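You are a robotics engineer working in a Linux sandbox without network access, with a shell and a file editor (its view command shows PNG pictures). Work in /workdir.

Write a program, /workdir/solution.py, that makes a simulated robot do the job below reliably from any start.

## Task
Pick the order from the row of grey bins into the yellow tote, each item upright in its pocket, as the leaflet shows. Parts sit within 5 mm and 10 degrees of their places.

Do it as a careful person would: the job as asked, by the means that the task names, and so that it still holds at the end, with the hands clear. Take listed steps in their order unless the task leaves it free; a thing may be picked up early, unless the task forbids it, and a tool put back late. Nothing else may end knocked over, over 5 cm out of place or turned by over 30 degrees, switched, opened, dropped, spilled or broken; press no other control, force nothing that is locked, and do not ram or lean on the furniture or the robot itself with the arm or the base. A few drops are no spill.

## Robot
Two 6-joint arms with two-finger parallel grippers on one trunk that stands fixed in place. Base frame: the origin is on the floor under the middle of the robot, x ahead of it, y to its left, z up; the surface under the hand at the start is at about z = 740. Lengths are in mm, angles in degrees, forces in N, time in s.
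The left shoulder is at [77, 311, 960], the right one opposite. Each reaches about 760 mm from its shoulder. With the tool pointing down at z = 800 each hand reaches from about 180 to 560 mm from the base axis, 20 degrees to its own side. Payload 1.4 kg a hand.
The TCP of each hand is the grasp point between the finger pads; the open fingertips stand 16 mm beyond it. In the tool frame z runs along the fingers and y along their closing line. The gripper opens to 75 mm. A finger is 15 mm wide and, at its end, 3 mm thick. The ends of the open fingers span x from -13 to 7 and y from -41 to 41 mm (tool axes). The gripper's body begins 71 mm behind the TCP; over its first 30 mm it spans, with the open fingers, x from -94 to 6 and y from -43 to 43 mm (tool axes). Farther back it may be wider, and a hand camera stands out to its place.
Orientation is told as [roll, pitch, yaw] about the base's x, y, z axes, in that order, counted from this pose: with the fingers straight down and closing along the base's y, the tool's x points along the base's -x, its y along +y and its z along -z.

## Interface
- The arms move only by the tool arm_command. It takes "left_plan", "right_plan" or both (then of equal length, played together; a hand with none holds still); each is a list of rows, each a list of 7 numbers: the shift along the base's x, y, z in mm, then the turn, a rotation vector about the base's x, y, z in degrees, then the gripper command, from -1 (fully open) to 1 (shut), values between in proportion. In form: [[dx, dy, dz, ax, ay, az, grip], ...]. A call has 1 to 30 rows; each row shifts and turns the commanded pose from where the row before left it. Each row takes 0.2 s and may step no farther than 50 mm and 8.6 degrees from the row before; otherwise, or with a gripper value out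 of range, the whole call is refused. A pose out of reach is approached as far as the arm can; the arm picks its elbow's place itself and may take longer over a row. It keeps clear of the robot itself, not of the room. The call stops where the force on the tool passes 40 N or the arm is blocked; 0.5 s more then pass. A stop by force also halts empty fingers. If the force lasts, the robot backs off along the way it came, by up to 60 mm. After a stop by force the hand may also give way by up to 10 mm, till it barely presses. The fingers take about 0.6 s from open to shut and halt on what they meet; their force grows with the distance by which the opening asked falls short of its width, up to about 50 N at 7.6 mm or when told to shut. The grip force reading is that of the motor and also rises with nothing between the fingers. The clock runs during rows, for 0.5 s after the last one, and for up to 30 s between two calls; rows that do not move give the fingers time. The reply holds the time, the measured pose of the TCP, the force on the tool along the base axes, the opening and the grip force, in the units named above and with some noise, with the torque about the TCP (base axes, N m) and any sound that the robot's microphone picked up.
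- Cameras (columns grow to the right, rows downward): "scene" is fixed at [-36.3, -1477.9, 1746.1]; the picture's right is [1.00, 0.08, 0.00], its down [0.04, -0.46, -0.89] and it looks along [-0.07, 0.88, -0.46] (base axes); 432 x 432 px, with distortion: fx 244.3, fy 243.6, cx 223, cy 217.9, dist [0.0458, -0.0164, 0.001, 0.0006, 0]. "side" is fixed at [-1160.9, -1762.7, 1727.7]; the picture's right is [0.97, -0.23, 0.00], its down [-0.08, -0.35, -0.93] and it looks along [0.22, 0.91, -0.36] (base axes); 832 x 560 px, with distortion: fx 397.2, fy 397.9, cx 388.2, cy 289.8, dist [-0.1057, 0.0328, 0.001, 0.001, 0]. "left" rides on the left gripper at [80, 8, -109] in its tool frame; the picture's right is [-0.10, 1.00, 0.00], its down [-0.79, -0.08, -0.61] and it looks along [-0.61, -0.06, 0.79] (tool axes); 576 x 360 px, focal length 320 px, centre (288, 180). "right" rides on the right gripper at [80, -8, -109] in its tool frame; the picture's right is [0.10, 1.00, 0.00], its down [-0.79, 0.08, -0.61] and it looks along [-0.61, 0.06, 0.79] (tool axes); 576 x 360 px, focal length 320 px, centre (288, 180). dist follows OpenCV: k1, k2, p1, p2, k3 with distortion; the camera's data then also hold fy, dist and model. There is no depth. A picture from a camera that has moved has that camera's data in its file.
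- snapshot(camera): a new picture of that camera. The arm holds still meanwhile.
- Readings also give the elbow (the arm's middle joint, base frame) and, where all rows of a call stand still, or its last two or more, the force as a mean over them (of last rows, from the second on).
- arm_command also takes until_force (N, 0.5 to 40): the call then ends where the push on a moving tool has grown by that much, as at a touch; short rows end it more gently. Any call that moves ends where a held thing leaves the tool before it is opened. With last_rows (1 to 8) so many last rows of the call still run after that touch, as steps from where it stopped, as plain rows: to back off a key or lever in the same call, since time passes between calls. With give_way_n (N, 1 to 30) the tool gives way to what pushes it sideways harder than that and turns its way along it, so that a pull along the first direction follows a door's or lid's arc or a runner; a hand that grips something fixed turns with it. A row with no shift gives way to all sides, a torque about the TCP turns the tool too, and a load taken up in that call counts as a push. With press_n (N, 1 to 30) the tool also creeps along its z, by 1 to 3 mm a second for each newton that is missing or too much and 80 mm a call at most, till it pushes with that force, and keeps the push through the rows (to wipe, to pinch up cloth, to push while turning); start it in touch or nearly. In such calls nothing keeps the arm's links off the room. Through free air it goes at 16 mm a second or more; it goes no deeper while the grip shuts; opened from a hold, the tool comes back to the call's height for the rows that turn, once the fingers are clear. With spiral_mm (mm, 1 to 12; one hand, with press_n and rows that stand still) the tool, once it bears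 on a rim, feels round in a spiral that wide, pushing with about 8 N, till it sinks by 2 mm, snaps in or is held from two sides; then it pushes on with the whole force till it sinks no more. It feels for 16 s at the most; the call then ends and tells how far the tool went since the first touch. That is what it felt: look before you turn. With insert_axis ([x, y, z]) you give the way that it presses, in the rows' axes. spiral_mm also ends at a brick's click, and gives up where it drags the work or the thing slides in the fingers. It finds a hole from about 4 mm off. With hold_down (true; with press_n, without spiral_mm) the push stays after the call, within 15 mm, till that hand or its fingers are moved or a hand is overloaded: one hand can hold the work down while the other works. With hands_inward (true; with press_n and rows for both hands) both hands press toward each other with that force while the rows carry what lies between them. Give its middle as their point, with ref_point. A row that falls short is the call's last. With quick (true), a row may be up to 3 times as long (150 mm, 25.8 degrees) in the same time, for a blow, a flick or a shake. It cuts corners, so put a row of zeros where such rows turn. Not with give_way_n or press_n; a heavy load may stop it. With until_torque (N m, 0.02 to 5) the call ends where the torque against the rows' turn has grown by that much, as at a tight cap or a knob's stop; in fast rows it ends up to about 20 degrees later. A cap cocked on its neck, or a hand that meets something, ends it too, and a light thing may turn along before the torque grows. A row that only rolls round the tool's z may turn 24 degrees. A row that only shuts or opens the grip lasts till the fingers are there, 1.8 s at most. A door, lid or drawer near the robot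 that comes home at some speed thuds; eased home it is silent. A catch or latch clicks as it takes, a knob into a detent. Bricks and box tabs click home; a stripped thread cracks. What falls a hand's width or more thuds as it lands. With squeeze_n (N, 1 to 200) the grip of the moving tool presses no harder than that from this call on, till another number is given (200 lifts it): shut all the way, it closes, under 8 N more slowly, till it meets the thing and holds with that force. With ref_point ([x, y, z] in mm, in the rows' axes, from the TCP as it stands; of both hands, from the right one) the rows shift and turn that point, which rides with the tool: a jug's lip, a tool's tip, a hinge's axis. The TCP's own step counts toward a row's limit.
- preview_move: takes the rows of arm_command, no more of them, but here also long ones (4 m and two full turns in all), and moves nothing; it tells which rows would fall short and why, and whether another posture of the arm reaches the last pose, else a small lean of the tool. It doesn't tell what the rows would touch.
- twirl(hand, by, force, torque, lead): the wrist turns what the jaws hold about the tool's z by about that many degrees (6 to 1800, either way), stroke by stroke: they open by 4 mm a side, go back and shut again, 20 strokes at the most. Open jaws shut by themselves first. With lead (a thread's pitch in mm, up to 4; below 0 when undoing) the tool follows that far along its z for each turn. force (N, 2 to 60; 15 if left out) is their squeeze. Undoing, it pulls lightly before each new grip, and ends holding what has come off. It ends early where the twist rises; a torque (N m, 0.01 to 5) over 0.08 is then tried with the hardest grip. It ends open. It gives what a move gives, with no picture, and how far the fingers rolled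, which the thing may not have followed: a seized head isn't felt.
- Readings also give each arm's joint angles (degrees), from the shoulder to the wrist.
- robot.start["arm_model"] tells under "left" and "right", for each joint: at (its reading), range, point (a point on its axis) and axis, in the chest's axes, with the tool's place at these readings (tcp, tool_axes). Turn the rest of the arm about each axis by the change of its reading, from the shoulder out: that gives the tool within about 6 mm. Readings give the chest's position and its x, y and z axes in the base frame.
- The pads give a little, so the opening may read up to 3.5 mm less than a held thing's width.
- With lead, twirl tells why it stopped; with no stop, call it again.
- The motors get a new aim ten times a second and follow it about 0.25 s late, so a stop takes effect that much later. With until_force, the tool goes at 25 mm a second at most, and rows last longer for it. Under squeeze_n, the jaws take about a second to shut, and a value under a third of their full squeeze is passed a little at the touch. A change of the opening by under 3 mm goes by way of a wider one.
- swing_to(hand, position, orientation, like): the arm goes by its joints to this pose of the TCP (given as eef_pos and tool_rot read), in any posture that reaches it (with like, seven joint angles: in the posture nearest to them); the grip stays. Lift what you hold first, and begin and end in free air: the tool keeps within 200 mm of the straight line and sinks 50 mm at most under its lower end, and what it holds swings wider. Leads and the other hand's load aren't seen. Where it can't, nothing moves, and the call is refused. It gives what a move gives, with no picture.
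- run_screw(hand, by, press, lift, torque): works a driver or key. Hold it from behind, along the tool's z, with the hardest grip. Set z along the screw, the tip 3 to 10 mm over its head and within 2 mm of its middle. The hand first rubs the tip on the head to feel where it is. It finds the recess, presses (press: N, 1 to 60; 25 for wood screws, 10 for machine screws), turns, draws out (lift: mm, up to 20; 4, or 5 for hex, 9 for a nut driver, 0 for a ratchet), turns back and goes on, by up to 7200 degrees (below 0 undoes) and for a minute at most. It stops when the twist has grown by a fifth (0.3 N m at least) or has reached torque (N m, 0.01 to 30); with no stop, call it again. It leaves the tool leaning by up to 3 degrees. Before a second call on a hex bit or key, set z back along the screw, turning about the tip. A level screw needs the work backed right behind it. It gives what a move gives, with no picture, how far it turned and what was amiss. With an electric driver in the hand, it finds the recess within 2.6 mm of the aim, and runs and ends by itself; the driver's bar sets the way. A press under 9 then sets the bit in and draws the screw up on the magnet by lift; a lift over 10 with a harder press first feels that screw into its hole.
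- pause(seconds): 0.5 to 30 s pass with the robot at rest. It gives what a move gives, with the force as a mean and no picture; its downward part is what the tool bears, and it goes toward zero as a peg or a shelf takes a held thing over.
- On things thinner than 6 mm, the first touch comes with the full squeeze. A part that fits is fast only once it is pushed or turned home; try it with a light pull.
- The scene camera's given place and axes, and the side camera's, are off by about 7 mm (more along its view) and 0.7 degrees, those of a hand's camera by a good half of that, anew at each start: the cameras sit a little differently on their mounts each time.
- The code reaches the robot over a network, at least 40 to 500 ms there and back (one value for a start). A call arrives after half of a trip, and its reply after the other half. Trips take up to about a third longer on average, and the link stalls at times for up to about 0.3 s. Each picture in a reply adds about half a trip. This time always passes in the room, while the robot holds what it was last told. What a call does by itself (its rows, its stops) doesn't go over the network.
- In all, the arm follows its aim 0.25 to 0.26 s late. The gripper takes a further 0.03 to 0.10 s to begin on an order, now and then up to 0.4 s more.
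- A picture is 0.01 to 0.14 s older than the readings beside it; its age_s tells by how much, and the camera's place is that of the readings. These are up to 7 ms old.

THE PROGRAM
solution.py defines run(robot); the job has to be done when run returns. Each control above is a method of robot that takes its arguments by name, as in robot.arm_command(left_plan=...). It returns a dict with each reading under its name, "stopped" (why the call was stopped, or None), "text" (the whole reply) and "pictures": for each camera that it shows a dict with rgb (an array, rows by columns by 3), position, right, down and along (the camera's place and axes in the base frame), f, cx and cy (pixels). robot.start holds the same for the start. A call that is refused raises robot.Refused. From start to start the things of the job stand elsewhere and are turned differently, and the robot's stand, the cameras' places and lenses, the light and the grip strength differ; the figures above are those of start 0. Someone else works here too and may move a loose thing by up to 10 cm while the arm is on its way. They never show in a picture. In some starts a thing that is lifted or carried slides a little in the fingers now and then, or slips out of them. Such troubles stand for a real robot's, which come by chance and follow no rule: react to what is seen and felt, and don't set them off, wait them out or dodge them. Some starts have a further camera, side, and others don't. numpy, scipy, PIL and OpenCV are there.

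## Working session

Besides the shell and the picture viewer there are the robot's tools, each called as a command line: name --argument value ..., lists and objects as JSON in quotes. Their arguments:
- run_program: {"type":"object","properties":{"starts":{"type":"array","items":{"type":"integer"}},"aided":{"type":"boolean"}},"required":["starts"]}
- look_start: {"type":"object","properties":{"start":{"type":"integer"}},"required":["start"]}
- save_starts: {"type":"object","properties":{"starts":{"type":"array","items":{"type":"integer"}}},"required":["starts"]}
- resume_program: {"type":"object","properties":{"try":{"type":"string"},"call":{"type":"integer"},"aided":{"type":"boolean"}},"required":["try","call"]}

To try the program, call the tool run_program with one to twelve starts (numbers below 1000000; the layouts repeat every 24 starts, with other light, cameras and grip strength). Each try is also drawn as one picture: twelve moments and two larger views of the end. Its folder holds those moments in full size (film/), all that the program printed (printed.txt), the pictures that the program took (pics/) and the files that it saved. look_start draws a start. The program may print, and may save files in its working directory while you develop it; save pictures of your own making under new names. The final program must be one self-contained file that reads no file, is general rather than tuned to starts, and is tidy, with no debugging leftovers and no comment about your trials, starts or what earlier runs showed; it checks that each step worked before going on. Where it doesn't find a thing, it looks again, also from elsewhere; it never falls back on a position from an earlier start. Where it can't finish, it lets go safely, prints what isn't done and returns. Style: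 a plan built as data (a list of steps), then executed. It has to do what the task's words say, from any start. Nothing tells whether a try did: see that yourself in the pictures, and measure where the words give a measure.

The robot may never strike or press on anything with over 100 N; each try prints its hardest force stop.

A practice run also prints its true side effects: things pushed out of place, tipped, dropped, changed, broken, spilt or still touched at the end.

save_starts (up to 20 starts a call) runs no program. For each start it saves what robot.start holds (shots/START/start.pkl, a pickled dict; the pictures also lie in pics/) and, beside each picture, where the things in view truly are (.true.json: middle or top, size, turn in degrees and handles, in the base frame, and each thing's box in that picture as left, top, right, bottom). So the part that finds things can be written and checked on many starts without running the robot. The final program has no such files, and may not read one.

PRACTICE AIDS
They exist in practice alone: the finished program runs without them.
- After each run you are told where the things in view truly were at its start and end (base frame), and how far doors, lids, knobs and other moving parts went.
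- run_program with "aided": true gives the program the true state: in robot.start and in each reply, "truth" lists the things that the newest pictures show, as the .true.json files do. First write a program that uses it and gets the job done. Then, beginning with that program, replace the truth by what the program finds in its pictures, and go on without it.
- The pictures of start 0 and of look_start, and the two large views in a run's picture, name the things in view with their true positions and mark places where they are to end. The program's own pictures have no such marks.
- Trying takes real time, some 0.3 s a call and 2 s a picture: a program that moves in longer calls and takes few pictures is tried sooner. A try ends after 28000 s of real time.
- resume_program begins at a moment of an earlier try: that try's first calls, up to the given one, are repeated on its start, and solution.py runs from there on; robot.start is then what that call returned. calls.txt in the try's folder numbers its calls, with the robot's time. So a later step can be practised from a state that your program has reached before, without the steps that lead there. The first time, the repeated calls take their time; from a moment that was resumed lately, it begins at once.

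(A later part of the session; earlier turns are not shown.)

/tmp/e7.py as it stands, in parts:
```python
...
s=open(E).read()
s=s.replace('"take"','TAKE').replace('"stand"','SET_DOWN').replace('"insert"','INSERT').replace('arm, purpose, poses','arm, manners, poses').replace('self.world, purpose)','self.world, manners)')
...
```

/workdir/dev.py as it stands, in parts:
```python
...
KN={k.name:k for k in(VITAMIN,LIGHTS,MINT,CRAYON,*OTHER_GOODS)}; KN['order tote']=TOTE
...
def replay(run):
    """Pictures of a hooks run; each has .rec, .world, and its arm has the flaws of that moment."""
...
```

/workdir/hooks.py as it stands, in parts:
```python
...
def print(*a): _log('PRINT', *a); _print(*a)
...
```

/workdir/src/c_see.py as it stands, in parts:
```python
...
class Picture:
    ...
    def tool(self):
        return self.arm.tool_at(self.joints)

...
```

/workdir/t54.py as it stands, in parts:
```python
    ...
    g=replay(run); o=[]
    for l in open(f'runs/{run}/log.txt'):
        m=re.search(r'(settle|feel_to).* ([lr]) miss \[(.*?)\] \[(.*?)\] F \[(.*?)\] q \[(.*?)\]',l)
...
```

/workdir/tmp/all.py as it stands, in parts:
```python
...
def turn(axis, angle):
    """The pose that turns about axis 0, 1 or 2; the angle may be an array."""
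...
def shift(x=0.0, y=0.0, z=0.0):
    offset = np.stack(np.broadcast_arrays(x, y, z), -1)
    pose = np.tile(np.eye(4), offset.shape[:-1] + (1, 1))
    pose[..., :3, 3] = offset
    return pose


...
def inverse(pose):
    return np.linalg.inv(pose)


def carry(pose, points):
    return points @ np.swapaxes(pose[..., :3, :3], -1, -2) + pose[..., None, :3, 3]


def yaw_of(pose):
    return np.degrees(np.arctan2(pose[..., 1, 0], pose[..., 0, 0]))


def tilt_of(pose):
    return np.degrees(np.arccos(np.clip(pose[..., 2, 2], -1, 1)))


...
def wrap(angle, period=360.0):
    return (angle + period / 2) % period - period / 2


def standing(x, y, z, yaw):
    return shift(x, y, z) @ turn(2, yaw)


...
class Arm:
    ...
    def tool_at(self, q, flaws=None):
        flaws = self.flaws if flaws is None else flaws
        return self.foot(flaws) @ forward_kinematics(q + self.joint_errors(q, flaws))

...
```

```bash
cd /workdir && sed -n 301,600p src/e_job.py
```

```text
        costs = self.routes(thing, pocket)
        if not np.isfinite(costs.min()):
            raise Failure(f"there is no way to bring the {thing.kind.name} into its pocket")
        staged, arm, grip = np.unravel_index(costs.argmin(), costs.shape)
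        return self.arms[arm], grips_for(thing.kind, thing.fallen)[grip], not staged

    # ----- Bringing the pockets within reach -----

    def outside(self, box):
        return [thing for thing in self.world if not stands_in(thing, box)]

    def room_to_pull(self, box):
        """How much farther the tote or a bin may come toward the robot."""
        ways = np.arange(0.0, MOST_PULL, 1.0)
        rims = carry(shift(-ways) @ box.pose, outline(box.kind, 5.0)[0] + 30 * UP)
        gaps = np.min([solid_distance(thing, rims).min(1) for thing in self.outside(box)], 0)
        home = self.homes[np.linalg.norm(self.homes - box.xy, axis=1).argmin()]
        allowed = np.linalg.norm(box.xy - np.outer(ways, (1, 0)) - home, axis=1) < MOST_PULL
        return ways[np.append(allowed & ((gaps > 4) | (gaps > gaps[0])), False)[1:].argmin()]

    def hook_for(self, arm, box, way, places, depth):
        """A stance with the shut fingers just inside the near wall, at one of these places along it."""
        frame = standing(*box.xy, TABLE + box.kind.height - depth, wrap(box.yaw + 90, 180))
        along, twist, lean = np.reshape(np.meshgrid(places, np.arange(-30, 46, 15), np.arange(0, 46, 2)), (3, -1))
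        inside = HOOK_PLAY + depth * np.tan(np.radians(lean)) + BIN_WALL - box.kind.half[1]
        tools = (frame @ tool_pose(inside, along * arm.side, 0.0, -twist * arm.side, lean)
                 @ shift(-FINGER_FRONT, 0.0, -FINGER_Z[0]))
        costs = [pose_costs(arm, shift(-part) @ tools, 0.0, self.outside(box) if part else self.without(box))
                 for part in np.linspace(0, way, 4)]
        costs = np.max(costs, 0) + lean / 15 + abs(along - np.mean(places)) / 30
        return Stance(costs.min(), tools[costs.argmin()], 0.0, 0.0)

    def pull(self, box):
        """Pull the tote with both hands, or a bin with one; tells whether there was a way to."""
        way = self.room_to_pull(box)
        if box is self.tote:
            arms, places, depth = self.arms, np.arange(100, 161, 10), TOTE.height - FOAM_TOP
        else:
            arms, places, depth = [self.nearer_arm(box.xy)], np.arange(-40, 41, 5), 18.0
        hooks = [self.hook_for(arm, box, way, places, depth) for arm in arms]
        if way < 5 or any(np.isinf(hook.cost) for hook in hooks):
            return False
        self.park(self.arms)
        for arm, hook in zip(arms, hooks):
            arm.opening = hook.opening
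            arm.travel(shift(z=HOVER + depth) @ hook.tool)
            arm.settle(shift(z=depth + 6) @ hook.tool)
            if arm.feel_to(shift(z=-2.0) @ hook.tool) > 10:
                raise Failure(f"the fingers did not get into the {box.kind.name}")
        goals = [shift(-way - HOOK_PLAY) @ arm.pose for arm in arms]
        for _ in range(2):
            play(arms, [arm.line(goal) for arm, goal in zip(arms, goals)], until_force=TOUCHES[-1])
        for offset in (shift(6.0, 0.0, 3.0), shift(z=HOVER)):
            play(arms, [arm.line(offset @ arm.pose) for arm in arms])
        if box is self.tote:
            self.place_tote(shift(-0.7 * way) @ box.pose)
            self.look_at_tote(self.nearer_arm(box.xy))
        else:
            self.look_again()
        return True

    def ease_reach(self):
        """While some pocket is hard to get at, draw a bin that is in the way, or the tote, nearer."""
        for _ in range(5):
            hardest = self.hardest_pocket(self.world)
            if hardest < EASY_REACH:
                return
            in_the_way = [box for box in self.loose(BIN) if self.hardest_pocket(self.outside(box)) < hardest - 2]
            if not any(self.pull(box) for box in [*in_the_way, self.tote]):
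                return

    # ----- Handling the goods -----

    def aim_at(self, arm, thing, tool):
        """Hover over a stance at a thing until the pictures agree; gives the thing's pose as seen."""
        seen, relative = thing.pose, inverse(thing.pose) @ tool
        height = max(tool[2, 3] + HOVER, middle_of(thing)[2, 3] + thing.kind.height / 2 + 24)
        arm.travel(at_height(tool, height))
        for _ in range(3):
            fit = trace(arm.look(), Thing(thing.kind, seen), self.without(thing), AS_AIMED, 20)
            if fit.match < 0.35 or np.linalg.norm(fit.pose[:2, 3] - thing.xy) > 14:
                break
            before, seen = seen, fit.pose if thing.fallen else standing(*fit.pose[:3, 3], yaw_of(fit.pose))
            arm.settle(at_height(seen @ relative, height), 1.5)
            if np.linalg.norm(seen[:2, 3] - before[:2, 3]) < 4:
                return seen
        raise Failure(f"the {thing.kind.name} is not where it was seen")

    def take(self, arm, thing, grip):
        kind, others = thing.kind, self.without(thing)
        hold, width = hold_of(kind, grip), width_in(kind, grip)
        plan = stance(arm, kind, thing.pose, hold, width, others, TAKE_OR_PRISE)
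        self.make_way_for(arm)
        arm.rise()
        arm.opening = plan.opening
        arm.misgivings.append(plan.tool)
        goal = self.aim_at(arm, thing, plan.tool) @ inverse(thing.pose) @ plan.tool
        if arm.feel_to(goal) > 7.0:
            raise Failure(f"the hand met something on its way to the {kind.name}")
        arm.settle(goal, 1.2)
        arm.set_fingers(0.0)
        if not -4.0 < arm.reading("width") - width < 0.5:
            arm.set_fingers(plan.opening)
            raise Failure(f"the fingers did not close on the {kind.name}")
        arm.misgivings.pop()
        thing.pose = goal @ inverse(hold)
        hold = hold @ inverse(nudge(six_of(inverse(arm.pose) @ goal) * (1, 0, 1, 0, 1, 0)))
        arm.load = Load(thing, hold, width)
        self.world.remove(thing)
        arm.rise()

    def bring_over(self, arm, manners, poses, costs=0.0):
        """Hold the load above the best of these poses, planning anew if it slides.

        Gives the stance and a picture from there, or None if this hold doesn't allow any.
        """
        load = arm.load
        for _ in range(4 if len(poses) else 0):
            plans = stances(arm, load.thing.kind, poses, load.hold[None], load.width, self.world, manners)
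            totals = plans.cost[:, 0] + costs
            if not np.isfinite(totals.min()):
                break
            plan = Stance(*(part[totals.argmin(), 0] for part in plans))
            target = plan.tool @ inverse(load.hold)
            arm.travel(at_height(plan.tool, CARRY_HEIGHT))
            if self.has_slid(arm, arm.look()):
                continue
            left = arm.feel_to(shift(z=HOVER + 4 - plan.rise) @ target @ load.hold)
            picture = arm.look()
            if self.has_slid(arm, picture):
                continue
            if left > 10:
                raise Failure(f"the {load.thing.kind.name} met something on its way down")
            return plan._replace(tool=target @ load.hold), picture
        return None

    def let_go(self, arm, opening):
        """Open the fingers and draw back a little; gives the thing, where it was left."""
        load, arm.load = arm.load, None
        thing = load.thing
        thing.pose = arm.pose @ inverse(load.hold)
        thing.fallen = tilt_of(thing.pose) > 25
        if not thing.fallen:
            thing.pose = grounded(thing, self.world)
        self.world.append(thing)
        arm.set_fingers(opening)
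        return thing

    def stand_aside(self, arm, pocket):
        """Put the load on a free spot, from which it can go on to the pocket if possible.

        What the hold doesn't allow to stand up is laid so that another grip does.
        """
        kind = arm.load.thing.kind
        arrival = (self.bring_over(arm, SET_DOWN, *self.standing_spots(kind, pocket, self.world))
                   or self.bring_over(arm, SET_DOWN, free_spots(kind, self.surface, self.world))
                   or self.bring_over(arm, SET_DOWN, *self.lying_spots(kind, self.world)))
        if not arrival:
            raise Failure(f"there is no free spot for the {kind.name}")
        plan, _ = arrival
        arm.settle(shift(z=14.0) @ plan.tool, 1.5)
        if arm.feel_to(shift(z=-4.0) @ plan.tool) > 14.0:
            arm.misgivings.append(plan.tool)
            raise Failure(f"the {kind.name} met something as it was put down")
        self.let_go(arm, plan.opening)
        arm.rise()

    def lower_into(self, arm, plan, picture):
        """Lower the load from above a pocket; tells whether it went in."""
        seat, tote = inverse(self.tote.pose) @ plan.tool, self.tote
        for looks_left in (1, 0):
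            fit = trace(picture, tote, self.in_the_way(picture), CLOSE_BY, 8)
            if fit.match < 0.4 and len(visible_edges(picture, tote, self.in_the_way(picture))[0]) > 50:
                return False
            before, tote = tote, Thing(TOTE, fit.pose if fit.match > 0.7 else tote.pose)
            goal = tote.pose @ seat
            arm.settle(shift(z=HOVER - 4 - plan.rise) @ goal)
            if apart(before.pose @ seat, goal) < 4 or not looks_left:
                break
            picture = arm.look()
        depth = FOAM_TOP - POCKET_FLOOR - plan.rise
        arm.feel_to(shift(z=depth - 9.0) @ goal)
        for _ in range(3):
            arm.feel_to(at_height(arm.pose, max(arm.pose[2, 3] - 12.0, goal[2, 3] - 1.5)))
            miss = (arm.pose - goal)[:3, 3]
            if np.hypot(*miss[:2]) > 6.5 or np.linalg.norm(six_of(inverse(goal) @ arm.pose)[3:]) > 2.2:
                return False
            if miss[2] < 4.0:
                break
        return miss[2] < 0.25 * depth + 2.0

    def insert(self, arm, pocket):
        """Put the load into the pocket; gives the thing, or None if this grip doesn't do."""
        for tries_left in (2, 1, 0):
            arrival = self.bring_over(arm, INSERT, pocket_pose(self.tote.pose, pocket)[None])
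            if not arrival:
                break
            if self.lower_into(arm, *arrival):
                thing = self.let_go(arm, arrival[0].opening)
                thing.pose, thing.pocket = pocket_pose(self.tote.pose, pocket), pocket
                return thing
            arm.misgivings.append(arrival[0].tool)
            if tries_left:
                self.look_at_tote(arm)
        return None

    def check_pocket(self, arm, thing):
        """See from above that a thing stands in its pocket."""
        if self.sits_right(thing, self.look_at_tote(arm)):
            return
        for twist in (25.0, -25.0):
            arm.travel(arm.view_of(thing.pose[:3, 3] + 70 * UP, twist, 10.0))
            if self.sits_right(thing, arm.look()):
                return
        self.world.remove(thing)
        raise Failure(f"the {thing.kind.name} does not stand in its pocket")

    def fill(self, kind, count):
        """Bring goods of a kind into their pockets till so many are there; the grip may change on the way."""
        for _ in range(5):
            if not self.loose(kind) and self.pocketed(kind) < count:
                self.look_again()
            if self.pocketed(kind) >= count:
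                return
            if not self.loose(kind):
                raise Failure(f"no {kind.name} is to be seen")
            thing, pocket = self.choose_thing(kind)
            self.find_again(thing)
            arm, grip, direct = self.choose_grip(thing, pocket)
            self.take(arm, thing, grip)
            if direct and self.insert(arm, pocket):
                return self.check_pocket(arm, thing)
            self.stand_aside(arm, pocket)
        raise Failure(f"the {kind.name} does not get into its pocket")

    def free_hands(self):
        """Put down whatever is held: on a free spot, or failing that where it was taken."""
        for arm in self.arms:
            try:
                if arm.load:
                    self.stand_aside(arm, self.empty_pockets(arm.load.thing.kind)[0])
            except Failure as trouble:
                print(trouble)
            if arm.load:
                tool = arm.load.thing.pose @ arm.load.hold
                arm.travel(at_height(tool, CARRY_HEIGHT))
                arm.feel_to(shift(z=-4.0) @ tool)
                self.let_go(arm, arm.load.width + RELEASE_PLAY)
            arm.rise()

    def recover(self):
        """After some trouble, free the hands and see how things stand now."""
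        self.free_hands()
        if self.world:
            self.look_again()

    def clear_hands(self):
        self.free_hands()
        self.park(self.arms)


Step = namedtuple("Step", "text action arguments")
LAST_STEP = Step("take the hands clear", Job.clear_hands, ())


def build_plan():
    plan = [Step("find the tote and the goods", Job.get_bearings, ()),
            Step("count the goods", Job.count_goods, ()),
            Step("have the pockets within reach", Job.ease_reach, ())]
    for kind, pockets in LEAFLET:
        plan += [Step(f"put {kind.name} {count} into its pocket", Job.fill, (kind, count))
                 for count in range(1, len(pockets) + 1)]
    return plan


def carry_out(robot, job, step):
    """Try a step a few times; tells whether it worked."""
    for attempt in range(TRIES):
        try:
            if attempt:
                job.recover()
            step.action(job, *step.arguments)
            return True
        except (Failure, robot.Refused) as trouble:
            print(f"{step.text}: {trouble}")
    return False


def run(robot):
    job, plan = Job(robot), build_plan()
    while plan and carry_out(robot, job, plan[0]):
        plan.pop(0)
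    if not carry_out(robot, job, LAST_STEP):
        plan.append(LAST_STEP)
    for step in plan:
        print(f"Not done: {step.text}")
```

```bash
cd /workdir && grep -n "RELEASE_PLAY" src/*.py; python3 -m pyflakes solution.py 2>&1 | head; cat lg.sh; cat pics.py; grep -n "lower_into False\|insert False" runs/026_start*/log.txt
```

```text
src/e_job.py:548:                self.let_go(arm, arm.load.width + RELEASE_PLAY)
python3.13: No module named pyflakes
#!/bin/bash
# lg.sh RUN FROM TO [all] : compact log lines between call numbers
awk -v a=${2:-0} -v b=${3:-9999} '/^\[/{n=substr($0,2,4)+0} n>=a&&n<=b' /workdir/runs/$1/log.txt | { if [ "$4" = all ]; then cat; else grep -v "settle\|stance\|set_fingers\|feel_to near"; fi; } | sed -E 's/ cpu 0\.[0-9]$//; s/  +/ /g; s/\[ /[/g; s/ \]/]/g' | cut -c1-${W:-170}
# pics.py RUN n1 n2 ... : the program's pictures (by picture number), turned upright
import sys,glob,cv2,numpy as np
fs=[f for f in sorted(glob.glob(f'/workdir/runs/{sys.argv[1]}/pics/*.png')) if not f.split('/')[-1].startswith('000')]
ims=[]
import pickle; rec=pickle.load(open(f'/workdir/runs/{sys.argv[1]}/rec.pkl','rb'))['rec']; fs=[fs[r.get('file',i)] for i,r in enumerate(rec)]
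for n in sys.argv[2:]:
    im=cv2.convertScaleAbs(cv2.imread(fs[int(n)-1])[::-1,::-1].copy(),alpha=1.25); cv2.putText(im,n+' '+fs[int(n)-1].split('_')[-1][:-4],(4,16),0,.55,(0,255,255),2); ims.append(im)
c=2 if len(ims)>1 else 1
ims+=[0*ims[0]]*(-len(ims)%c)
cv2.imwrite('/workdir/tmp/m.png',np.vstack([np.hstack(ims[i:i+c]) for i in range(0,len(ims),c)]))
runs/026_start43/log.txt:281:[408   743] lower_into False cpu 0.1
runs/026_start43/log.txt:292:[428   772] lower_into False cpu 0.1
runs/026_start43/log.txt:296:[435   782] insert False cpu 2.6
runs/026_start44/log.txt:212:[332   543] lower_into False cpu 0.1
runs/026_start44/log.txt:223:[350   571] lower_into False cpu 0.1
runs/026_start44/log.txt:227:[358   582] insert False cpu 11.2
runs/026_start46/log.txt:225:[380   578] lower_into False cpu 0.1
runs/026_start46/log.txt:236:[400   602] lower_into False cpu 0.1
runs/026_start57/log.txt:118:[252   380] lower_into False cpu 0.1
runs/026_start57/log.txt:302:[492   795] lower_into False cpu 0.1
```

```bash
cd /workdir && W=210 ./lg.sh 026_start44 305 420 all
```

```text
[309 492] trace find_tote pic 56 tote match 0.93 n 153 change [-0.4 -1.4 -0.6 -0.1 -0. -0.3] at [587.8 45. 739.4]
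[309 492] trace sits_right pic 56 mint ti match 0.65 n 57 change [-1.6 2.1 -2.6 0.3 0.6 0.1] at [542.5 115.6 742.8]
[309 492] fill ========= mint tin 3
[309 492] choose_thing min(485,-250,0|0.80) (-2, -1)
[312 495] refresh min(485,-249,8|0.80) loose 3
[312 495] find_again min(485,-249,8|0.80) [485.3 -249.4 783.] [0. 0. 10.]
[312 495] choose_grip (-2, -1) left Grip(lean=65, depth=18, quarter=0, short=0.0) True
[312 495] stance cost 1.5 open 66.0 rise 0.0 [485.3 -249.4 808.] hd -22 lean 65 clear [12.2] room 9.4
[317 506] trace aim_at pic 58 mint ti match 0.95 n 52 change [0.6 -0.1 -0.1 0. -0. -0.3] at [485.9 -249.5 739.9]
[317 506] settle l miss [-0.9 -0. -0.7] [-0.5 -0.2 -0.2] F [-3.4, 6.6, 1.0] q [-57. 74. 38. 10. 30. -20.]
[318 508] reply stopped in row 2 (left hand): the force on the tool changed by as much as was asked; the commanded pose now lies on the row's line, as far along as th
[319 510] feel_to near l miss [-0.6 0.1 3.4] [-0.2 -0.3 -0.1] F [0.5, -0.1, 1.8] q [-57. 77. 40. 5. 29. -20.]
[320 511] settle l miss [0.1 -0.5 0.5] [0.2 -0.1 -0.1] F [-3.9, 6.6, 1.7] q [-57. 78. 40. 5. 29. -20.]
[321 514] set_fingers l 0.0 43.2 29.6
[326 530] held pic 59 match 0.56 tilt 1 [2.3 0.8 -0.1 0.5 -1. 0.]
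[327 536] feel_to near l miss [-0.4 0.2 3.1] [0.1 -0.3 -0.2] F [0.1, 0.1, 0.9] q [-14. 28. 125. -36. 2. -5.]
[329 536] held pic 60 match 0.47 tilt 0 [3. 0. -0.9 -0.1 -0.5 0.]
[329 536] bring_over 3 1 0 cost 0.1 open 53.0 rise 0.0 [543. 182.7 812.7] hd -9 lean 65 clear [14.6] room 43.1 cpu 3.5
[329 536] trace lower_into pic 60 tote match 0.95 n 21 change [-0.4 3.2 -0.1 -0. -0. 0.2] at [587.4 48.2 739.3]
[330 540] settle l miss [0.1 -0.5 0.4] [0. -0. -0.1] F [0.4, -0.7, 0.8] q [-13. 30. 125. -38. 2. -5.]
[331 541] feel_to SHORT 6 l miss [2.9 -0.8 5.7] [0.1 -1.2 -0.] F [-5.1, 0.2, 6.0] q [-13. 33. 126. -42. 2. -4.]
[332 543] feel_to SHORT 14 l miss [6.9 -1.1 11.8] [-0.1 -2.9 -0.1] F [-6.1, 0.9, 8.5] q [-13. 35. 126. -47. 2. -4.]
[332 543] lower_into False
[337 549] trace find_tote pic 61 tote match 0.84 n 124 change [-0.7 -1.4 -1. 0. 0. 0.1] at [587.2 43.6 739.]
[340 554] SLID pic 62 match 0.59 tilt 1 [-15.2 -0. 2.3 0.2 13.4 -0.4]
[343 558] held pic 63 match 0.59 tilt 1 [-0.6 -0.1 -0.2 -0.4 0.7 -0.3]
[344 564] feel_to near l miss [-1. -0.9 0.6] [0.2 0.1 0.1] F [-1.2, 0.2, 0.5] q [1. 38. 122. -50. -50. 11.]
[346 564] held pic 64 match 0.55 tilt 0 [-0.3 -0.2 -0.1 -0.2 0.1 -0.2]
[346 564] bring_over 3 1 0 cost 8.1 open 53.0 rise 14.0 [542.1 181.7 826.1] hd -48 lean 78 clear [4.6] room 32.0 cpu 5.6
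[346 564] trace lower_into pic 64 tote match 0.00 n 0 change [-0. 0. 0. 0. 0. 0.] at [587.2 43.6 739.]
[348 568] settle l miss [-0.3 0.3 -0.7] [0.1 -0. -0.2] F [-1.8, -0.3, 1.1] q [1. 40. 122. -52. -50. 11.]
[349 570] feel_to SHORT 6 l miss [0.2 -1.5 5.9] [0.7 -1.1 0.2] F [-6.0, 1.6, 5.2] q [1. 43. 122. -56. -51. 10.]
[350 571] feel_to SHORT 12 l miss [2.1 -3.5 11.3] [1. -2.4 1.6] F [-7.7, 3.1, 9.4] q [1. 46. 121. -61. -52. 10.]
[350 571] lower_into False
[355 578] trace find_tote pic 65 tote match 0.89 n 125 change [0.4 1.1 -0.5 0.1 -0. 0.] at [587.6 44.7 739.5]
[358 582] SLID pic 66 match 0.64 tilt 1 [-10.1 -0.4 0.6 -0.5 7.8 0.1]
[358 582] bring_over 3 1 0 None cpu 1.8
[358 582] insert False cpu 11.2
[358 582] bring_over 1 104 0 None
[358 582] bring_over 1 104 0 None
[361 590] held pic 67 match 0.78 tilt 90 [0.6 -0.2 0.1 0.1 -0.3 -0.1]
[362 597] feel_to near l miss [-1.5 0.7 1.4] [0.1 0.2 0.3] F [-3.5, -1.6, -0.3] q [13. 59. 56. 67. 3. 91.]
[364 597] held pic 68 match 0.86 tilt 90 [-0.3 0.3 -0.3 0.3 0.8 0.1]
[364 597] bring_over 1 119 90 cost 2.5 open 53.0 rise 0.0 [524.2 456.3 762.1] hd -80 lean 4 clear [5.1] room 27.7
[365 598] settle l miss [0.7 0.9 -0.4] [-0. 0.5 0.2] F [-7.5, -1.4, -0.6] q [13. 62. 58. 62. 3. 90.]
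[366 600] feel_to near l miss [-0.1 0.7 3.1] [0.1 0.2 -0.] F [0.3, -0.2, 4.1] q [13. 63. 59. 60. 2. 90.]
[367 601] set_fingers l 53.0 53.1 0.1
[368 606] stand_aside min/FALLEN90(512,523,123|0.80) cpu 1.5
[368 606] choose_thing min/FALLEN90(512,523,123|0.80) (-2, -1)
[371 610] refresh loose 3
[374 612] refresh loose 3
[377 616] refresh loose 3
[377 616] fit_fallen 0.68 [521.3 480.8 758.4] [1.9 -9.8 -0.2]
[377 616] find_again min/FALLEN91(513,523,101|0.80) [521.3 480.8 758.4] [1.9 -9.8 -0.2] cpu 2.2
[377 616] choose_grip (-2, -1) left Grip(lean=50, depth=28, quarter=0, short=np.float64(8.426488874308758)) True
[377 616] stance cost 2.3 open 66.0 rise 0.0 [524.2 465.9 766.5] hd -79 lean 41 clear [6.5] room 18.3
[381 625] trace aim_at pic 72 mint ti match 0.90 n 117 change [-1.5 1.6 2.9 -0. -0. -1.1] at [511.6 524.7 762.]
[383 628] settle l miss [-0.1 -0.4 -0.7] [0.1 0. 0.1] F [1.4, 0.2, -0.6] q [4. 67. 52. 70. 39. 79.]
[384 631] feel_to SHORT 4 l miss [1.1 0.3 3.9] [-0.1 -0.2 -0.3] F [-4.4, -0.4, 2.3] q [4. 73. 53. 63. 39. 79.]
[385 632] settle l miss [-0. 0.2 0.2] [-0.2 -0.1 -0.3] F [-0.5, -0.2, 1.2] q [4. 73. 53. 62. 39. 79.]
[386 634] set_fingers l 0.0 43.2 29.8
[390 641] held pic 73 match 0.52 tilt 2 [-0.3 -0.3 1.4 -0.4 1.4 0.]
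[391 648] feel_to near l miss [0.9 -0.8 2.9] [0.2 -0.3 0.] F [0.0, -0.1, -0.6] q [-4. 33. 103. 5. -35. 30.]
[393 648] held pic 74 match 0.55 tilt 0 [-0.1 -0.3 1.4 -0.3 -0.8 0.]
[393 648] bring_over 3 1 0 cost 0.9 open 53.0 rise 0.0 [538.2 187.4 803.3] hd -50 lean 50 clear [13.8] room 53.6 cpu 3.7
[393 648] trace lower_into pic 74 tote match 0.92 n 102 change [-0.8 2.4 1.3 0.1 -0.2 0.2] at [586.8 47.1 740.8]
[397 654] settle l miss [1. 0.5 0.4] [-0.2 -0.2 0.] F [2.7, 0.3, -2.8] q [-4. 34. 104. 3. -34. 30.]
[398 656] feel_to near l miss [-1.4 0.6 2.1] [-0. 0.3 0.3] F [0.3, 0.9, 1.4] q [-4. 36. 105. 1. -34. 31.]
[399 657] feel_to near l miss [0.4 -0.3 0.] [0. 0. -0.] F [0.0, 0.5, 0.7] q [-4. 37. 106. -1. -34. 31.]
[400 658] feel_to near l miss [0.6 -0.4 0.3] [0.1 0. 0.1] F [0.2, 0.3, 0.5] q [-4. 39. 106. -2. -34. 31.]
[400 658] lower_into True
[401 659] set_fingers l 53.0 53.1 0.0
[401 659] insert True cpu 3.9
[405 665] trace find_tote pic 75 tote match 0.93 n 152 change [-0. 0.2 -1.5 0.1 -0. 0.] at [587.6 44.9 738.5]
[405 665] trace sits_right pic 75 mint ti match 0.74 n 37 change [1.7 0.7 -3.6 -0.6 -0.1 0.1] at [544.4 183. 741.2]
[405 665] fill ========= crayon box 1
[405 665] choose_thing cra(326,-275,93|0.82) (2, -1)
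[409 672] refresh cra(327,-277,93|0.82) cra(331,-361,91|0.79) loose 2
[409 672] find_again cra(327,-277,93|0.82) [326.8 -276.7 790.] [0. 0. 10.]
[409 672] choose_grip (2, -1) right Grip(lean=20, depth=25, quarter=90, short=0.0) True
[409 672] stance cost 1.3 open 74.0 rise 0.0 [326.8 -276.7 811.] hd 3 lean 20 clear [6.7] room 33.9
[413 676] trace aim_at pic 77 crayon match 0.69 n 79 change [0.9 0.3 -1.6 0. -0.1 -0.1] at [327.7 -276.3 742.4]
[414 677] settle r miss [0. -0.3 -1.1] [-0. -0. 0.] F [-0.4, 0.9, 0.7] q [5. -2. 135. 28. -2. 5.]
[415 680] feel_to near r miss [-0.2 0.8 -0.1] [-0.1 0.1 0.1] F [-2.1, 0.0, -0.1] q [5. 5. 141. 14. -2. 6.]
[415 680] settle r miss [-0.2 0.8 -0.1] [-0.1 0.1 0.1] F [-2.1, 0.0, -0.1] q [5. 5. 141. 14. -2. 6.]
[416 682] set_fingers r 0.0 50.9 25.5
[420 689] held pic 78 match 0.78 tilt 3 [-0.2 -0.6 -1.2 -0.3 0.4 1.1]
```

```bash
cd /workdir && cat t56.py; echo ----; cat t61.py; echo ----; cat dev.py; cat judge.py
```

```text
import re,sys,glob,numpy as np
np.set_printoptions(precision=1,suppress=True,linewidth=200)
for f in sorted(sum((glob.glob(f'runs/{p}*/log.txt') for p in sys.argv[1:]),[])):
    L=open(f).read().split('\n'); o=[]
    for i,l in enumerate(L):
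        if '] lower_into' in l:
            k=[x for x in L[i-6:i] if 'feel_to' in x]; b=[x for x in L[:i] if 'bring_over insert' in x][-1]
            m=k and re.search(r'miss \[(.*?)\] \[(.*?)\] F \[(.*?)\]',k[-1])
            if not m: o.append('nolook'); continue
            p,r=np.array(m[1].split(),float),np.array(m[2].split(),float); F=np.array(m[3].split(','),float)
            o.append(f"{'' if 'True' in l else 'NO '}r{float(re.search(r'rise ([0-9.]+)',b)[1]):.0f}:{np.hypot(*p[:2]):.0f},{p[2]-1.5:.0f},{np.linalg.norm(r):.1f},F{F[2]:.0f}")
    print(f.split('/')[1][:11],' '.join(o))
----
# at the hover over a pocket: error of believed load and of believed pocket, heading frame
from dev import *
rows=[]
for run in sorted(sum((glob.glob(f'runs/{p}_*') for p in sys.argv[1:]),[])):
    run=run[5:]; g=replay(run); out=[]
    for r in g.d['rec']:
        ft=[f for f in r['fits'] if f[0]=='lower_into']; fl=[f for f in r['fits'] if f[0]=='check_load']
        if not ft or not fl: continue
        k,h=r['hold']; kind=KN[k]; tool=g.arms[r['arm']].tool_at(r['joints']); mid=lambda P:(P@shift(z=kind.height/2))[:3,3]; F=turn(2,yaw_of(tool@turn(1,180)))[:3,:3]
        m=(mid(fl[0][2])+mid(fl[0][3]))/2
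        t=min((t for t in r['truth'] if t['name']==k),key=lambda t:np.linalg.norm(t['centre']-m)); tt=[t for t in r['truth'] if t['name']=='order tote']
        if not tt or np.linalg.norm(m-t['centre'])>25: continue
        P=ft[0][3] if ft[0][4]>.7 else ft[0][2]; loc=carry(inverse(P),np.array([[*m[:2],774]]))
        et=(carry(P,loc)-carry(standing(*tt[0]['centre'][:2],740,tt[0]['yaw']),loc))[0]@F; el=(m-t['centre'])@F
        e0=(carry(ft[0][2],loc)-carry(standing(*tt[0]['centre'][:2],740,tt[0]['yaw']),loc))[0]@F
        out.append((*el[:2],*et[:2],*(el-et)[:2],e0[0],180-tilt_of(tool),ft[0][4],kind.round))
    o=np.array(out); rows+=out; print(run,len(o),'load',o[:,:2].mean(0),'tote',o[:,2:4].mean(0),'before',o[:,6].mean().round(1),'diff along',o[:,4].round().astype(int))
o=np.array(rows); print('diff',o[:,4:6].mean(0),o[:,4:6].std(0),'round',o[o[:,9]>0,4].mean().round(1),'box',o[o[:,9]==0,4].mean().round(1),'tote seen',o[o[:,8]>.7,4].mean().round(1),'not',o[o[:,8]<=.7,4].round())
print(np.polyfit(o[:,7]-45,o[:,4],1)*[10,1])
----
import pickle,sys,time,itertools,glob
_src=''.join(open(f).read() for f in sorted(glob.glob('/workdir/src/[a-z]_*.py')))
open('/workdir/tmp/all.py','w').write(_src)
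exec(compile(_src,'/workdir/tmp/all.py','exec'))
np.set_printoptions(linewidth=220,suppress=True,precision=1)
cv2.setNumThreads(1)
T=pickle.load(open('/workdir/tmp/truth.pkl','rb'))
KN={k.name:k for k in(VITAMIN,LIGHTS,MINT,CRAYON,*OTHER_GOODS)}; KN['order tote']=TOTE
def things_of(tr):
    o=[]
    for t in tr:
        k=BIN if 'pick bin' in t['name'] else KN.get(t['name'])
        if k: o.append(Thing(k,standing(*t['centre'][:2],t['foot_top_z'][0],t['yaw'])))
    return o
class R: pass
def load(run):
    s=int(run.split('start')[1]); r=R(); r.start=pickle.load(open(f'shots/{s}/start.pkl','rb')); arms=[Arm(r,'left'),Arm(r,'right')]
    L=pickle.load(open(f'runs/{run}/log.pkl','rb')); P=[]
    for i,l in enumerate(L):
        if l['kind']=='snap':
            arm=arms[l['hand']=='right']; arm.reply=L[i-1]; P.append(Picture(arm,l['pictures'][l['hand']]))
    return arms,P,things_of(T[s])
def show(p,thing,world,fit,held=False,size=300):
    t=Thing(thing.kind,fit.pose,thing.pocket); pts,px,n=visible_edges(p,t,[w for w in world if w is not thing],held)
    if not len(px): px=p.project(np.array([[0,0,0.],[0,0,86]]),inverse(p.camera)@t.pose)
    c=(px.min(0)+px.max(0))/2; k=size/(np.ptp(px,axis=0).max()+30); M=np.array([[-k,0,size/2+k*c[0]],[0,-k,size/2+k*c[1]]])
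    im=cv2.warpAffine(np.clip(p.rgb*1.3,0,255).astype('u1'),M,(size,size),flags=cv2.INTER_CUBIC)
    for q in px: cv2.circle(im,tuple((M@[*q,1]).round().astype(int).tolist()),1,(255,0,255),-1)
    if fit.sighting:
        for q in fit.sighting.found: cv2.circle(im,tuple((M@[*q,1]).round().astype(int).tolist()),1,(0,255,255),-1)
    cv2.putText(im,f'{fit.match:.2f}',(3,15),0,.5,(255,255,255)); return im
def sheet(ims,cols,path='/workdir/tmp/m.png'):
    ims=list(ims)+[0*ims[0]]*(-len(ims)%cols)
    cv2.imwrite(path,np.vstack([np.hstack(ims[i:i+cols]) for i in range(0,len(ims),cols)])[...,::-1])
import json
def replay(run):
    """Pictures of a hooks run; each has .rec, .world, and its arm has the flaws of that moment."""
    import copy
    d=pickle.load(open(f'/workdir/runs/{run}/rec.pkl','rb')); s=int(run.split('start')[1])
    r=R(); r.start=pickle.load(open('/workdir/shots/0/start.pkl','rb'))
    fs=[f for f in sorted(glob.glob(f'/workdir/runs/{run}/pics/*.png')) if not f.split('/')[-1].startswith('000')]
    arms={n:Arm(r,n) for n in('left','right')}
    for n,a in arms.items(): a.mount=d['mounts'][n]; a.flaws=d['flaws'][n].copy()
    if int(run[:3])<=21:
        for a in arms.values():
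            q=ADJUSTED_AT*(-a.side,1,1,1,1,1); f=a.flaws
            f[10:13]=(nudge(f[FOOT])@forward_kinematics(q+a.joint_errors(q,f))-forward_kinematics(q))[:3,3]
    def get(n):
        rec=d['rec'][n-1]; f=fs[rec.get('file',n-1)]; j=json.load(open(f[:-4]+'.json')); j['rgb']=cv2.imread(f)[...,::-1]
        p=Picture(arms[rec['arm']],j); p.joints=rec['joints']; p.opening=rec['opening']; p.rec=rec; p.number=n
        p.world=[Thing(BIN if k=="bin" else TOTE if k=="tote" else KN[k],pose,pk,fl) for (k,pose,pk),fl in zip(rec["world"],rec.get("fallen",[False]*99))]
        return p
    get.d=d; get.arms=arms
    return get
def overlay(p,world=None,k=1.0):
    im=np.ascontiguousarray(np.clip(p.rgb*1.3,0,255).astype('u1'))
    for t in world or p.world:
        pts=outline(t.kind,4.0)[0]+t.kind.height*UP; v=inverse(p.camera)@t.pose
        pts=pts[carry(v,pts)[:,2]>20]
        for q in p.project(pts,v):
            if abs(q).max()<2000: cv2.circle(im,tuple(q.round().astype(int).tolist()),1,(255,0,255),-1)
    im=im[::-1,::-1].copy(); cv2.putText(im,str(p.number),(4,16),0,.55,(255,255,0),2)
    return cv2.resize(im,None,fx=k,fy=k,interpolation=cv2.INTER_AREA)
# judge.py NNN : one summary per try of that run number
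import sys,glob,re,pickle,numpy as np
for d in sorted(glob.glob(f'/workdir/runs/{sys.argv[1]}_*'),key=lambda s:int(s.split('start')[1])):
    try: L=open(d+'/log.txt').read()
    except Exception: print(d,'no log'); continue
    ls=L.split('\n'); rec=pickle.load(open(d+'/rec.pkl','rb'))['rec']
    print('==',d.split('/')[-1],ls[-2][:30],'in',L.count('insert True'),'asides',L.count('] stand_aside'),'shots',L.count('  shots'),'short',L.count('SHORT'),'stops',L.count('stopped in row'))
    for l in ls:
        if 'PRINT' in l or 'Error' in l or 'insert False' in l or 'out of reach' in l: print('  ',l[:160])
    known=[]
    for r in rec:
        for t in r['truth'] or []:
            c=np.array(t['centre'])
            if not any(k[0]==t['name'] and np.linalg.norm(k[1]-c)<2.5 for k in known):
                if r['n']>20 and any(k[0]==t['name'] for k in known) and (c[2]<800 or 'bin' in t['name'] or not r['hold']) and not(t['foot_top_z'][0]==746) and 'leaflet' not in t['name'] and abs(c[1])<700: print('   moved: pic',r['n'],'call',r['call'],'hold' if r['hold'] else '',t['name'],c.round().tolist(),t['yaw'],'tilt',t['tilt'])
                known.append((t['name'],c))
```

```bash
cd /workdir && python3 t61.py 026
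```

```text
026_start24 10 load [ 0.3 -0.5] tote [ 0.1 -0.5] before 0.2 diff along [-1  0 -1  0  2  1 -1  0  1  1]
026_start27 10 load [ 0.5 -0. ] tote [0.8 0.2] before 0.4 diff along [-1  1  0  1 -4 -1 -2  5 -1  0]
026_start28 10 load [-0.4 -0.3] tote [-0.1 -0.2] before 0.4 diff along [-2 -1 -2  2  0 -2  2  0  0  1]
026_start39 10 load [0.5 0.2] tote [0.2 0.1] before 0.5 diff along [ 0  1  0 -1  0  0  0  1  0  1]
026_start40 10 load [1.3 0.6] tote [1.1 0.6] before 1.0 diff along [-1  0  1  2  0  2 -2  5 -1 -2]
026_start43 12 load [-0.3  1.2] tote [-0.   0.2] before -0.5 diff along [-1 -1  1  0  2 -1  0  0 -1 -1 -1  0]
026_start44 12 load [-0.9  0.5] tote [-0.8  1.3] before -0.4 diff along [-1  0  0  2  0  3  1 -3 -4 -1  1  2]
026_start46 12 load [-0.  -0.3] tote [ 0.7 -0.3] before 0.4 diff along [-1 -2 -1  2  2  0  0 -3 -5 -3  1  1]
026_start47 10 load [ 1.5 -1.3] tote [ 0.7 -0.3] before 0.6 diff along [ 0  1  0  1  0  2  1 -1  1  3]
026_start57 12 load [0.8 0.1] tote [1.9 0.7] before 2.1 diff along [-1 -2  1 -2 -1 -2 -1 -1  1 -2 -1 -2]
diff [-0.2 -0.2] [1.6 1.2] round -0.3 box 0.1 tote seen -0.1 not [ 1.  1.  1. -4. -1.  5. -0. -0.  1.  2. -1. -1.  0.  3. -4.  2.  0. -3. -5. -3.  1.  1.  2.  1. -2. -1. -2. -1. -1. -2.]
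[-0.3 -0.2]
```

```bash
cd /workdir && cat > t81.py <<'E'
# per insertion: true error of load's foot and pocket vs belief; args: run prefixes ; -a all
from dev import *
import re
ALL='-a' in sys.argv; rows=[]
for run in sorted(sum((glob.glob(f'runs/{p}_*') for p in sys.argv[1:] if p[0]!='-'),[])):
    run=run[5:]; g=replay(run); L=open(f'runs/{run}/log.txt').read().split('\n')
    for r in g.d['rec']:
        ft=[f for f in r['fits'] if f[0]=='lower_into']; fl=[f for f in r['fits'] if f[0]=='check_load']
        if not ft or not fl: continue
        i=[i for i,l in enumerate(L) if f"trace lower_into pic {r['n']} " in l][0]
        res=[l for l in L[i:] if '] lower_into' in l][0]; ok='True' in res; n=int(re.search(r' n (\d+)',L[i])[1])
        rise=float(re.search(r'rise ([\d.]+)',[l for l in L[:i] if 'bring_over' in l][-1])[1])
        k,h=r['hold']; kind=KN[k]; tool=g.arms[r['arm']].tool_at(r['joints']); mid=lambda P:(P@shift(z=kind.height/2))[:3,3]; F=turn(2,yaw_of(tool@turn(1,180)))[:3,:3]
        m0,m1=mid(fl[0][2]),mid(fl[0][3]); m=m0+(m1-m0)/3*(fl[0][4]>=.5)
        t=min((t for t in r['truth'] if t['name']==k),key=lambda t:np.linalg.norm(t['centre']-m)); tt=[t for t in r['truth'] if t['name']=='order tote']
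        if not tt or np.linalg.norm(m-t['centre'])>25: continue
        P=ft[0][3] if ft[0][4]>.7 else ft[0][2]; loc=carry(inverse(P),np.array([[*m[:2],774]]))
        TP=standing(*tt[0]['centre'][:2],740,tt[0]['yaw'])
        et=(carry(P,loc)-carry(TP,loc))[0]@F; el=(m-t['centre'])@F; e0=(carry(ft[0][2],loc)-carry(TP,loc))[0]@F; e1=(carry(ft[0][3],loc)-carry(TP,loc))[0]@F
        d=el-et; rows.append((*d[:2],n,ft[0][4],180-tilt_of(tool),ok,*(el-e0)[:2],*(el-e1)[:2],*((m0-t['centre'])@F-et)[:2],*((m1-t['centre'])@F-et)[:2],fl[0][4]))
        if ALL or not ok or np.hypot(*d[:2])>3.5: print(run[9:],'pic',r['n'],k[:4],'OK' if ok else 'NO',f"lean {180-tilt_of(tool):.0f} rise {rise:.0f} diff",d[:2],'load',el,'prior',((m0-t['centre'])@F)[:2],'fit',((m1-t['centre'])@F)[:2],f"{fl[0][4]:.2f} tilt {t['tilt']}",'tote',e0[:2],e1[:2],f"{ft[0][4]:.2f} n {n}", '' if kind.round else f"yaw {wrap(t['yaw']-tt[0]['yaw'],90):.1f}")
o=np.array(rows); rms=lambda a:np.sqrt((a**2).mean(0)).round(2)
for name,s in(('all',o[:,0]<99),('n<30',o[:,2]<30),('30-70',(o[:,2]>=30)&(o[:,2]<70)),('n>70',o[:,2]>=70)):
    print(name,s.sum(),'used',rms(o[s,0:2]),'tote before',rms(o[s,6:8]),'tote fit',rms(o[s,8:10]),'load prior',rms(o[s,10:12]),'load fit',rms(o[s,12:14]))
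E
python3 t81.py 026
```

```text
27 pic 44 fair OK lean 50 rise 0 diff [-4.5 -2.7] load [-2.8 -0.8  0.6] prior [-3.9 -0.9] fit [-0.7 -0.8] 0.95 tilt 1 tote [1.6 1.8] [1.6 1.8] 0.00 n 0 yaw 0.0
27 pic 49 mint OK lean 45 rise 0 diff [-1.4 -3.6] load [-1.2 -1.7  0.4] prior [-1.5 -1.6] fit [-0.7 -1.7] 0.76 tilt 0 tote [0.2 1.9] [0.2 1.9] 0.00 n 0 
27 pic 64 mint OK lean 60 rise 0 diff [4.7 1. ] load [4.4 0.1 1.7] prior [ 3.2 -0. ] fit [6.7 0.3] 0.61 tilt 0 tote [-0.3 -0.9] [-0.3 -0.9] 0.00 n 0 
27 pic 74 cray OK lean 41 rise 0 diff [-0.   4.3] load [1.9 2.1 0.7] prior [2.4 2.1] fit [0.7 2.1] 0.92 tilt 1 tote [ 1.9 -2.2] [2.1 0.7] 0.69 n 35 yaw 1.0
43 pic 77 cray NO lean 56 rise 0 diff [-1.  3.] load [-1.1  2.9  0.3] prior [-1.6  2.9] fit [-0.1  2.9] 0.91 tilt 1 tote [-0.  -0.1] [-0.  -0.1] 0.00 n 0 yaw 0.0
43 pic 81 cray NO lean 67 rise 7 diff [-1.5  2.2] load [-2.   1.8 -0.7] prior [-2.1  1.8] fit [-1.8  1.9] 0.72 tilt 1 tote [-0.5 -0.4] [-0.5 -0.4] 0.00 n 0 yaw -2.0
44 pic 60 mint NO lean 65 rise 0 diff [-4.1 -1.8] load [-4.6  1.6  0. ] prior [-4.6  1.6] fit [-2.   1.6] 0.47 tilt 0 tote [0.8 0.5] [-0.5  3.4] 0.95 n 21 
44 pic 64 mint NO lean 78 rise 14 diff [-4.4 -0.7] load [-3.5 -1.4 -1.3] prior [-3.5 -1.4] fit [-3.7 -1.5] 0.55 tilt 0 tote [ 0.8 -0.8] [ 0.8 -0.8] 0.00 n 0 
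46 pic 75 mint NO lean 71 rise 0 diff [-3.6 -1.4] load [-1.9 -1.6 -0. ] prior [-2.5 -1.7] fit [-0.7 -1.3] 0.84 tilt 1 tote [ 1.7 -0.2] [ 1.7 -0.2] 0.00 n 0 
46 pic 79 mint NO lean 82 rise 7 diff [-5.  -1.1] load [-2.7 -1.9 -0.8] prior [-2.8 -1.9] fit [-2.4 -2. ] 0.78 tilt 4 tote [ 2.3 -0.8] [ 2.3 -0.8] 0.00 n 0 
47 pic 40 fair OK lean 60 rise 0 diff [ 0.7 -4.5] load [ 2.1 -3.4  1. ] prior [ 2.  -3.4] fit [ 2.1 -3.4] 0.90 tilt 0 tote [1.4 1.1] [1.4 1.1] 0.00 n 0 yaw 0.0
47 pic 70 cray OK lean 30 rise 0 diff [ 3.6 -0.1] load [ 3.1 -2.9  0.2] prior [ 3.6 -2.8] fit [ 2.3 -3. ] 0.96 tilt 0 tote [-0.2 -1.7] [-0.4 -2.8] 0.85 n 40 yaw 0.0
57 pic 54 fair NO lean 67 rise 7 diff [-2.3 -2.2] load [-0.9 -0.5  0.2] prior [-1.5 -0.6] fit [ 0.2 -0.3] 0.86 tilt 1 tote [1.4 1.6] [1.4 1.6] 0.00 n 0 yaw 1.0
57 pic 93 cray NO lean 64 rise 0 diff [-1.  -2.2] load [ 1.2 -2.3  0.2] prior [ 1.3 -2.3] fit [ 1.  -2.2] 0.67 tilt 1 tote [ 2.2 -0.1] [ 2.2 -0.1] 0.00 n 0 yaw 1.0
all 108 used [1.6 1.2] tote before [1.8 1.7] tote fit [1.6 1.2] load prior [1.8 1.2] load fit [1.9 1.2]
n<30 39 used [2.2 1.7] tote before [2.2 1.8] tote fit [2.2 1.7] load prior [2.3 1.7] load fit [2.4 1.7]
30-70 35 used [1.4 1.1] tote before [1.7 1.7] tote fit [1.4 0.8] load prior [1.6 1.1] load fit [1.7 1.1]
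n>70 34 used [1.  0.5] tote before [1.4 1.5] tote fit [1.  0.5] load prior [1.1 0.6] load fit [1.4 0.5]
```

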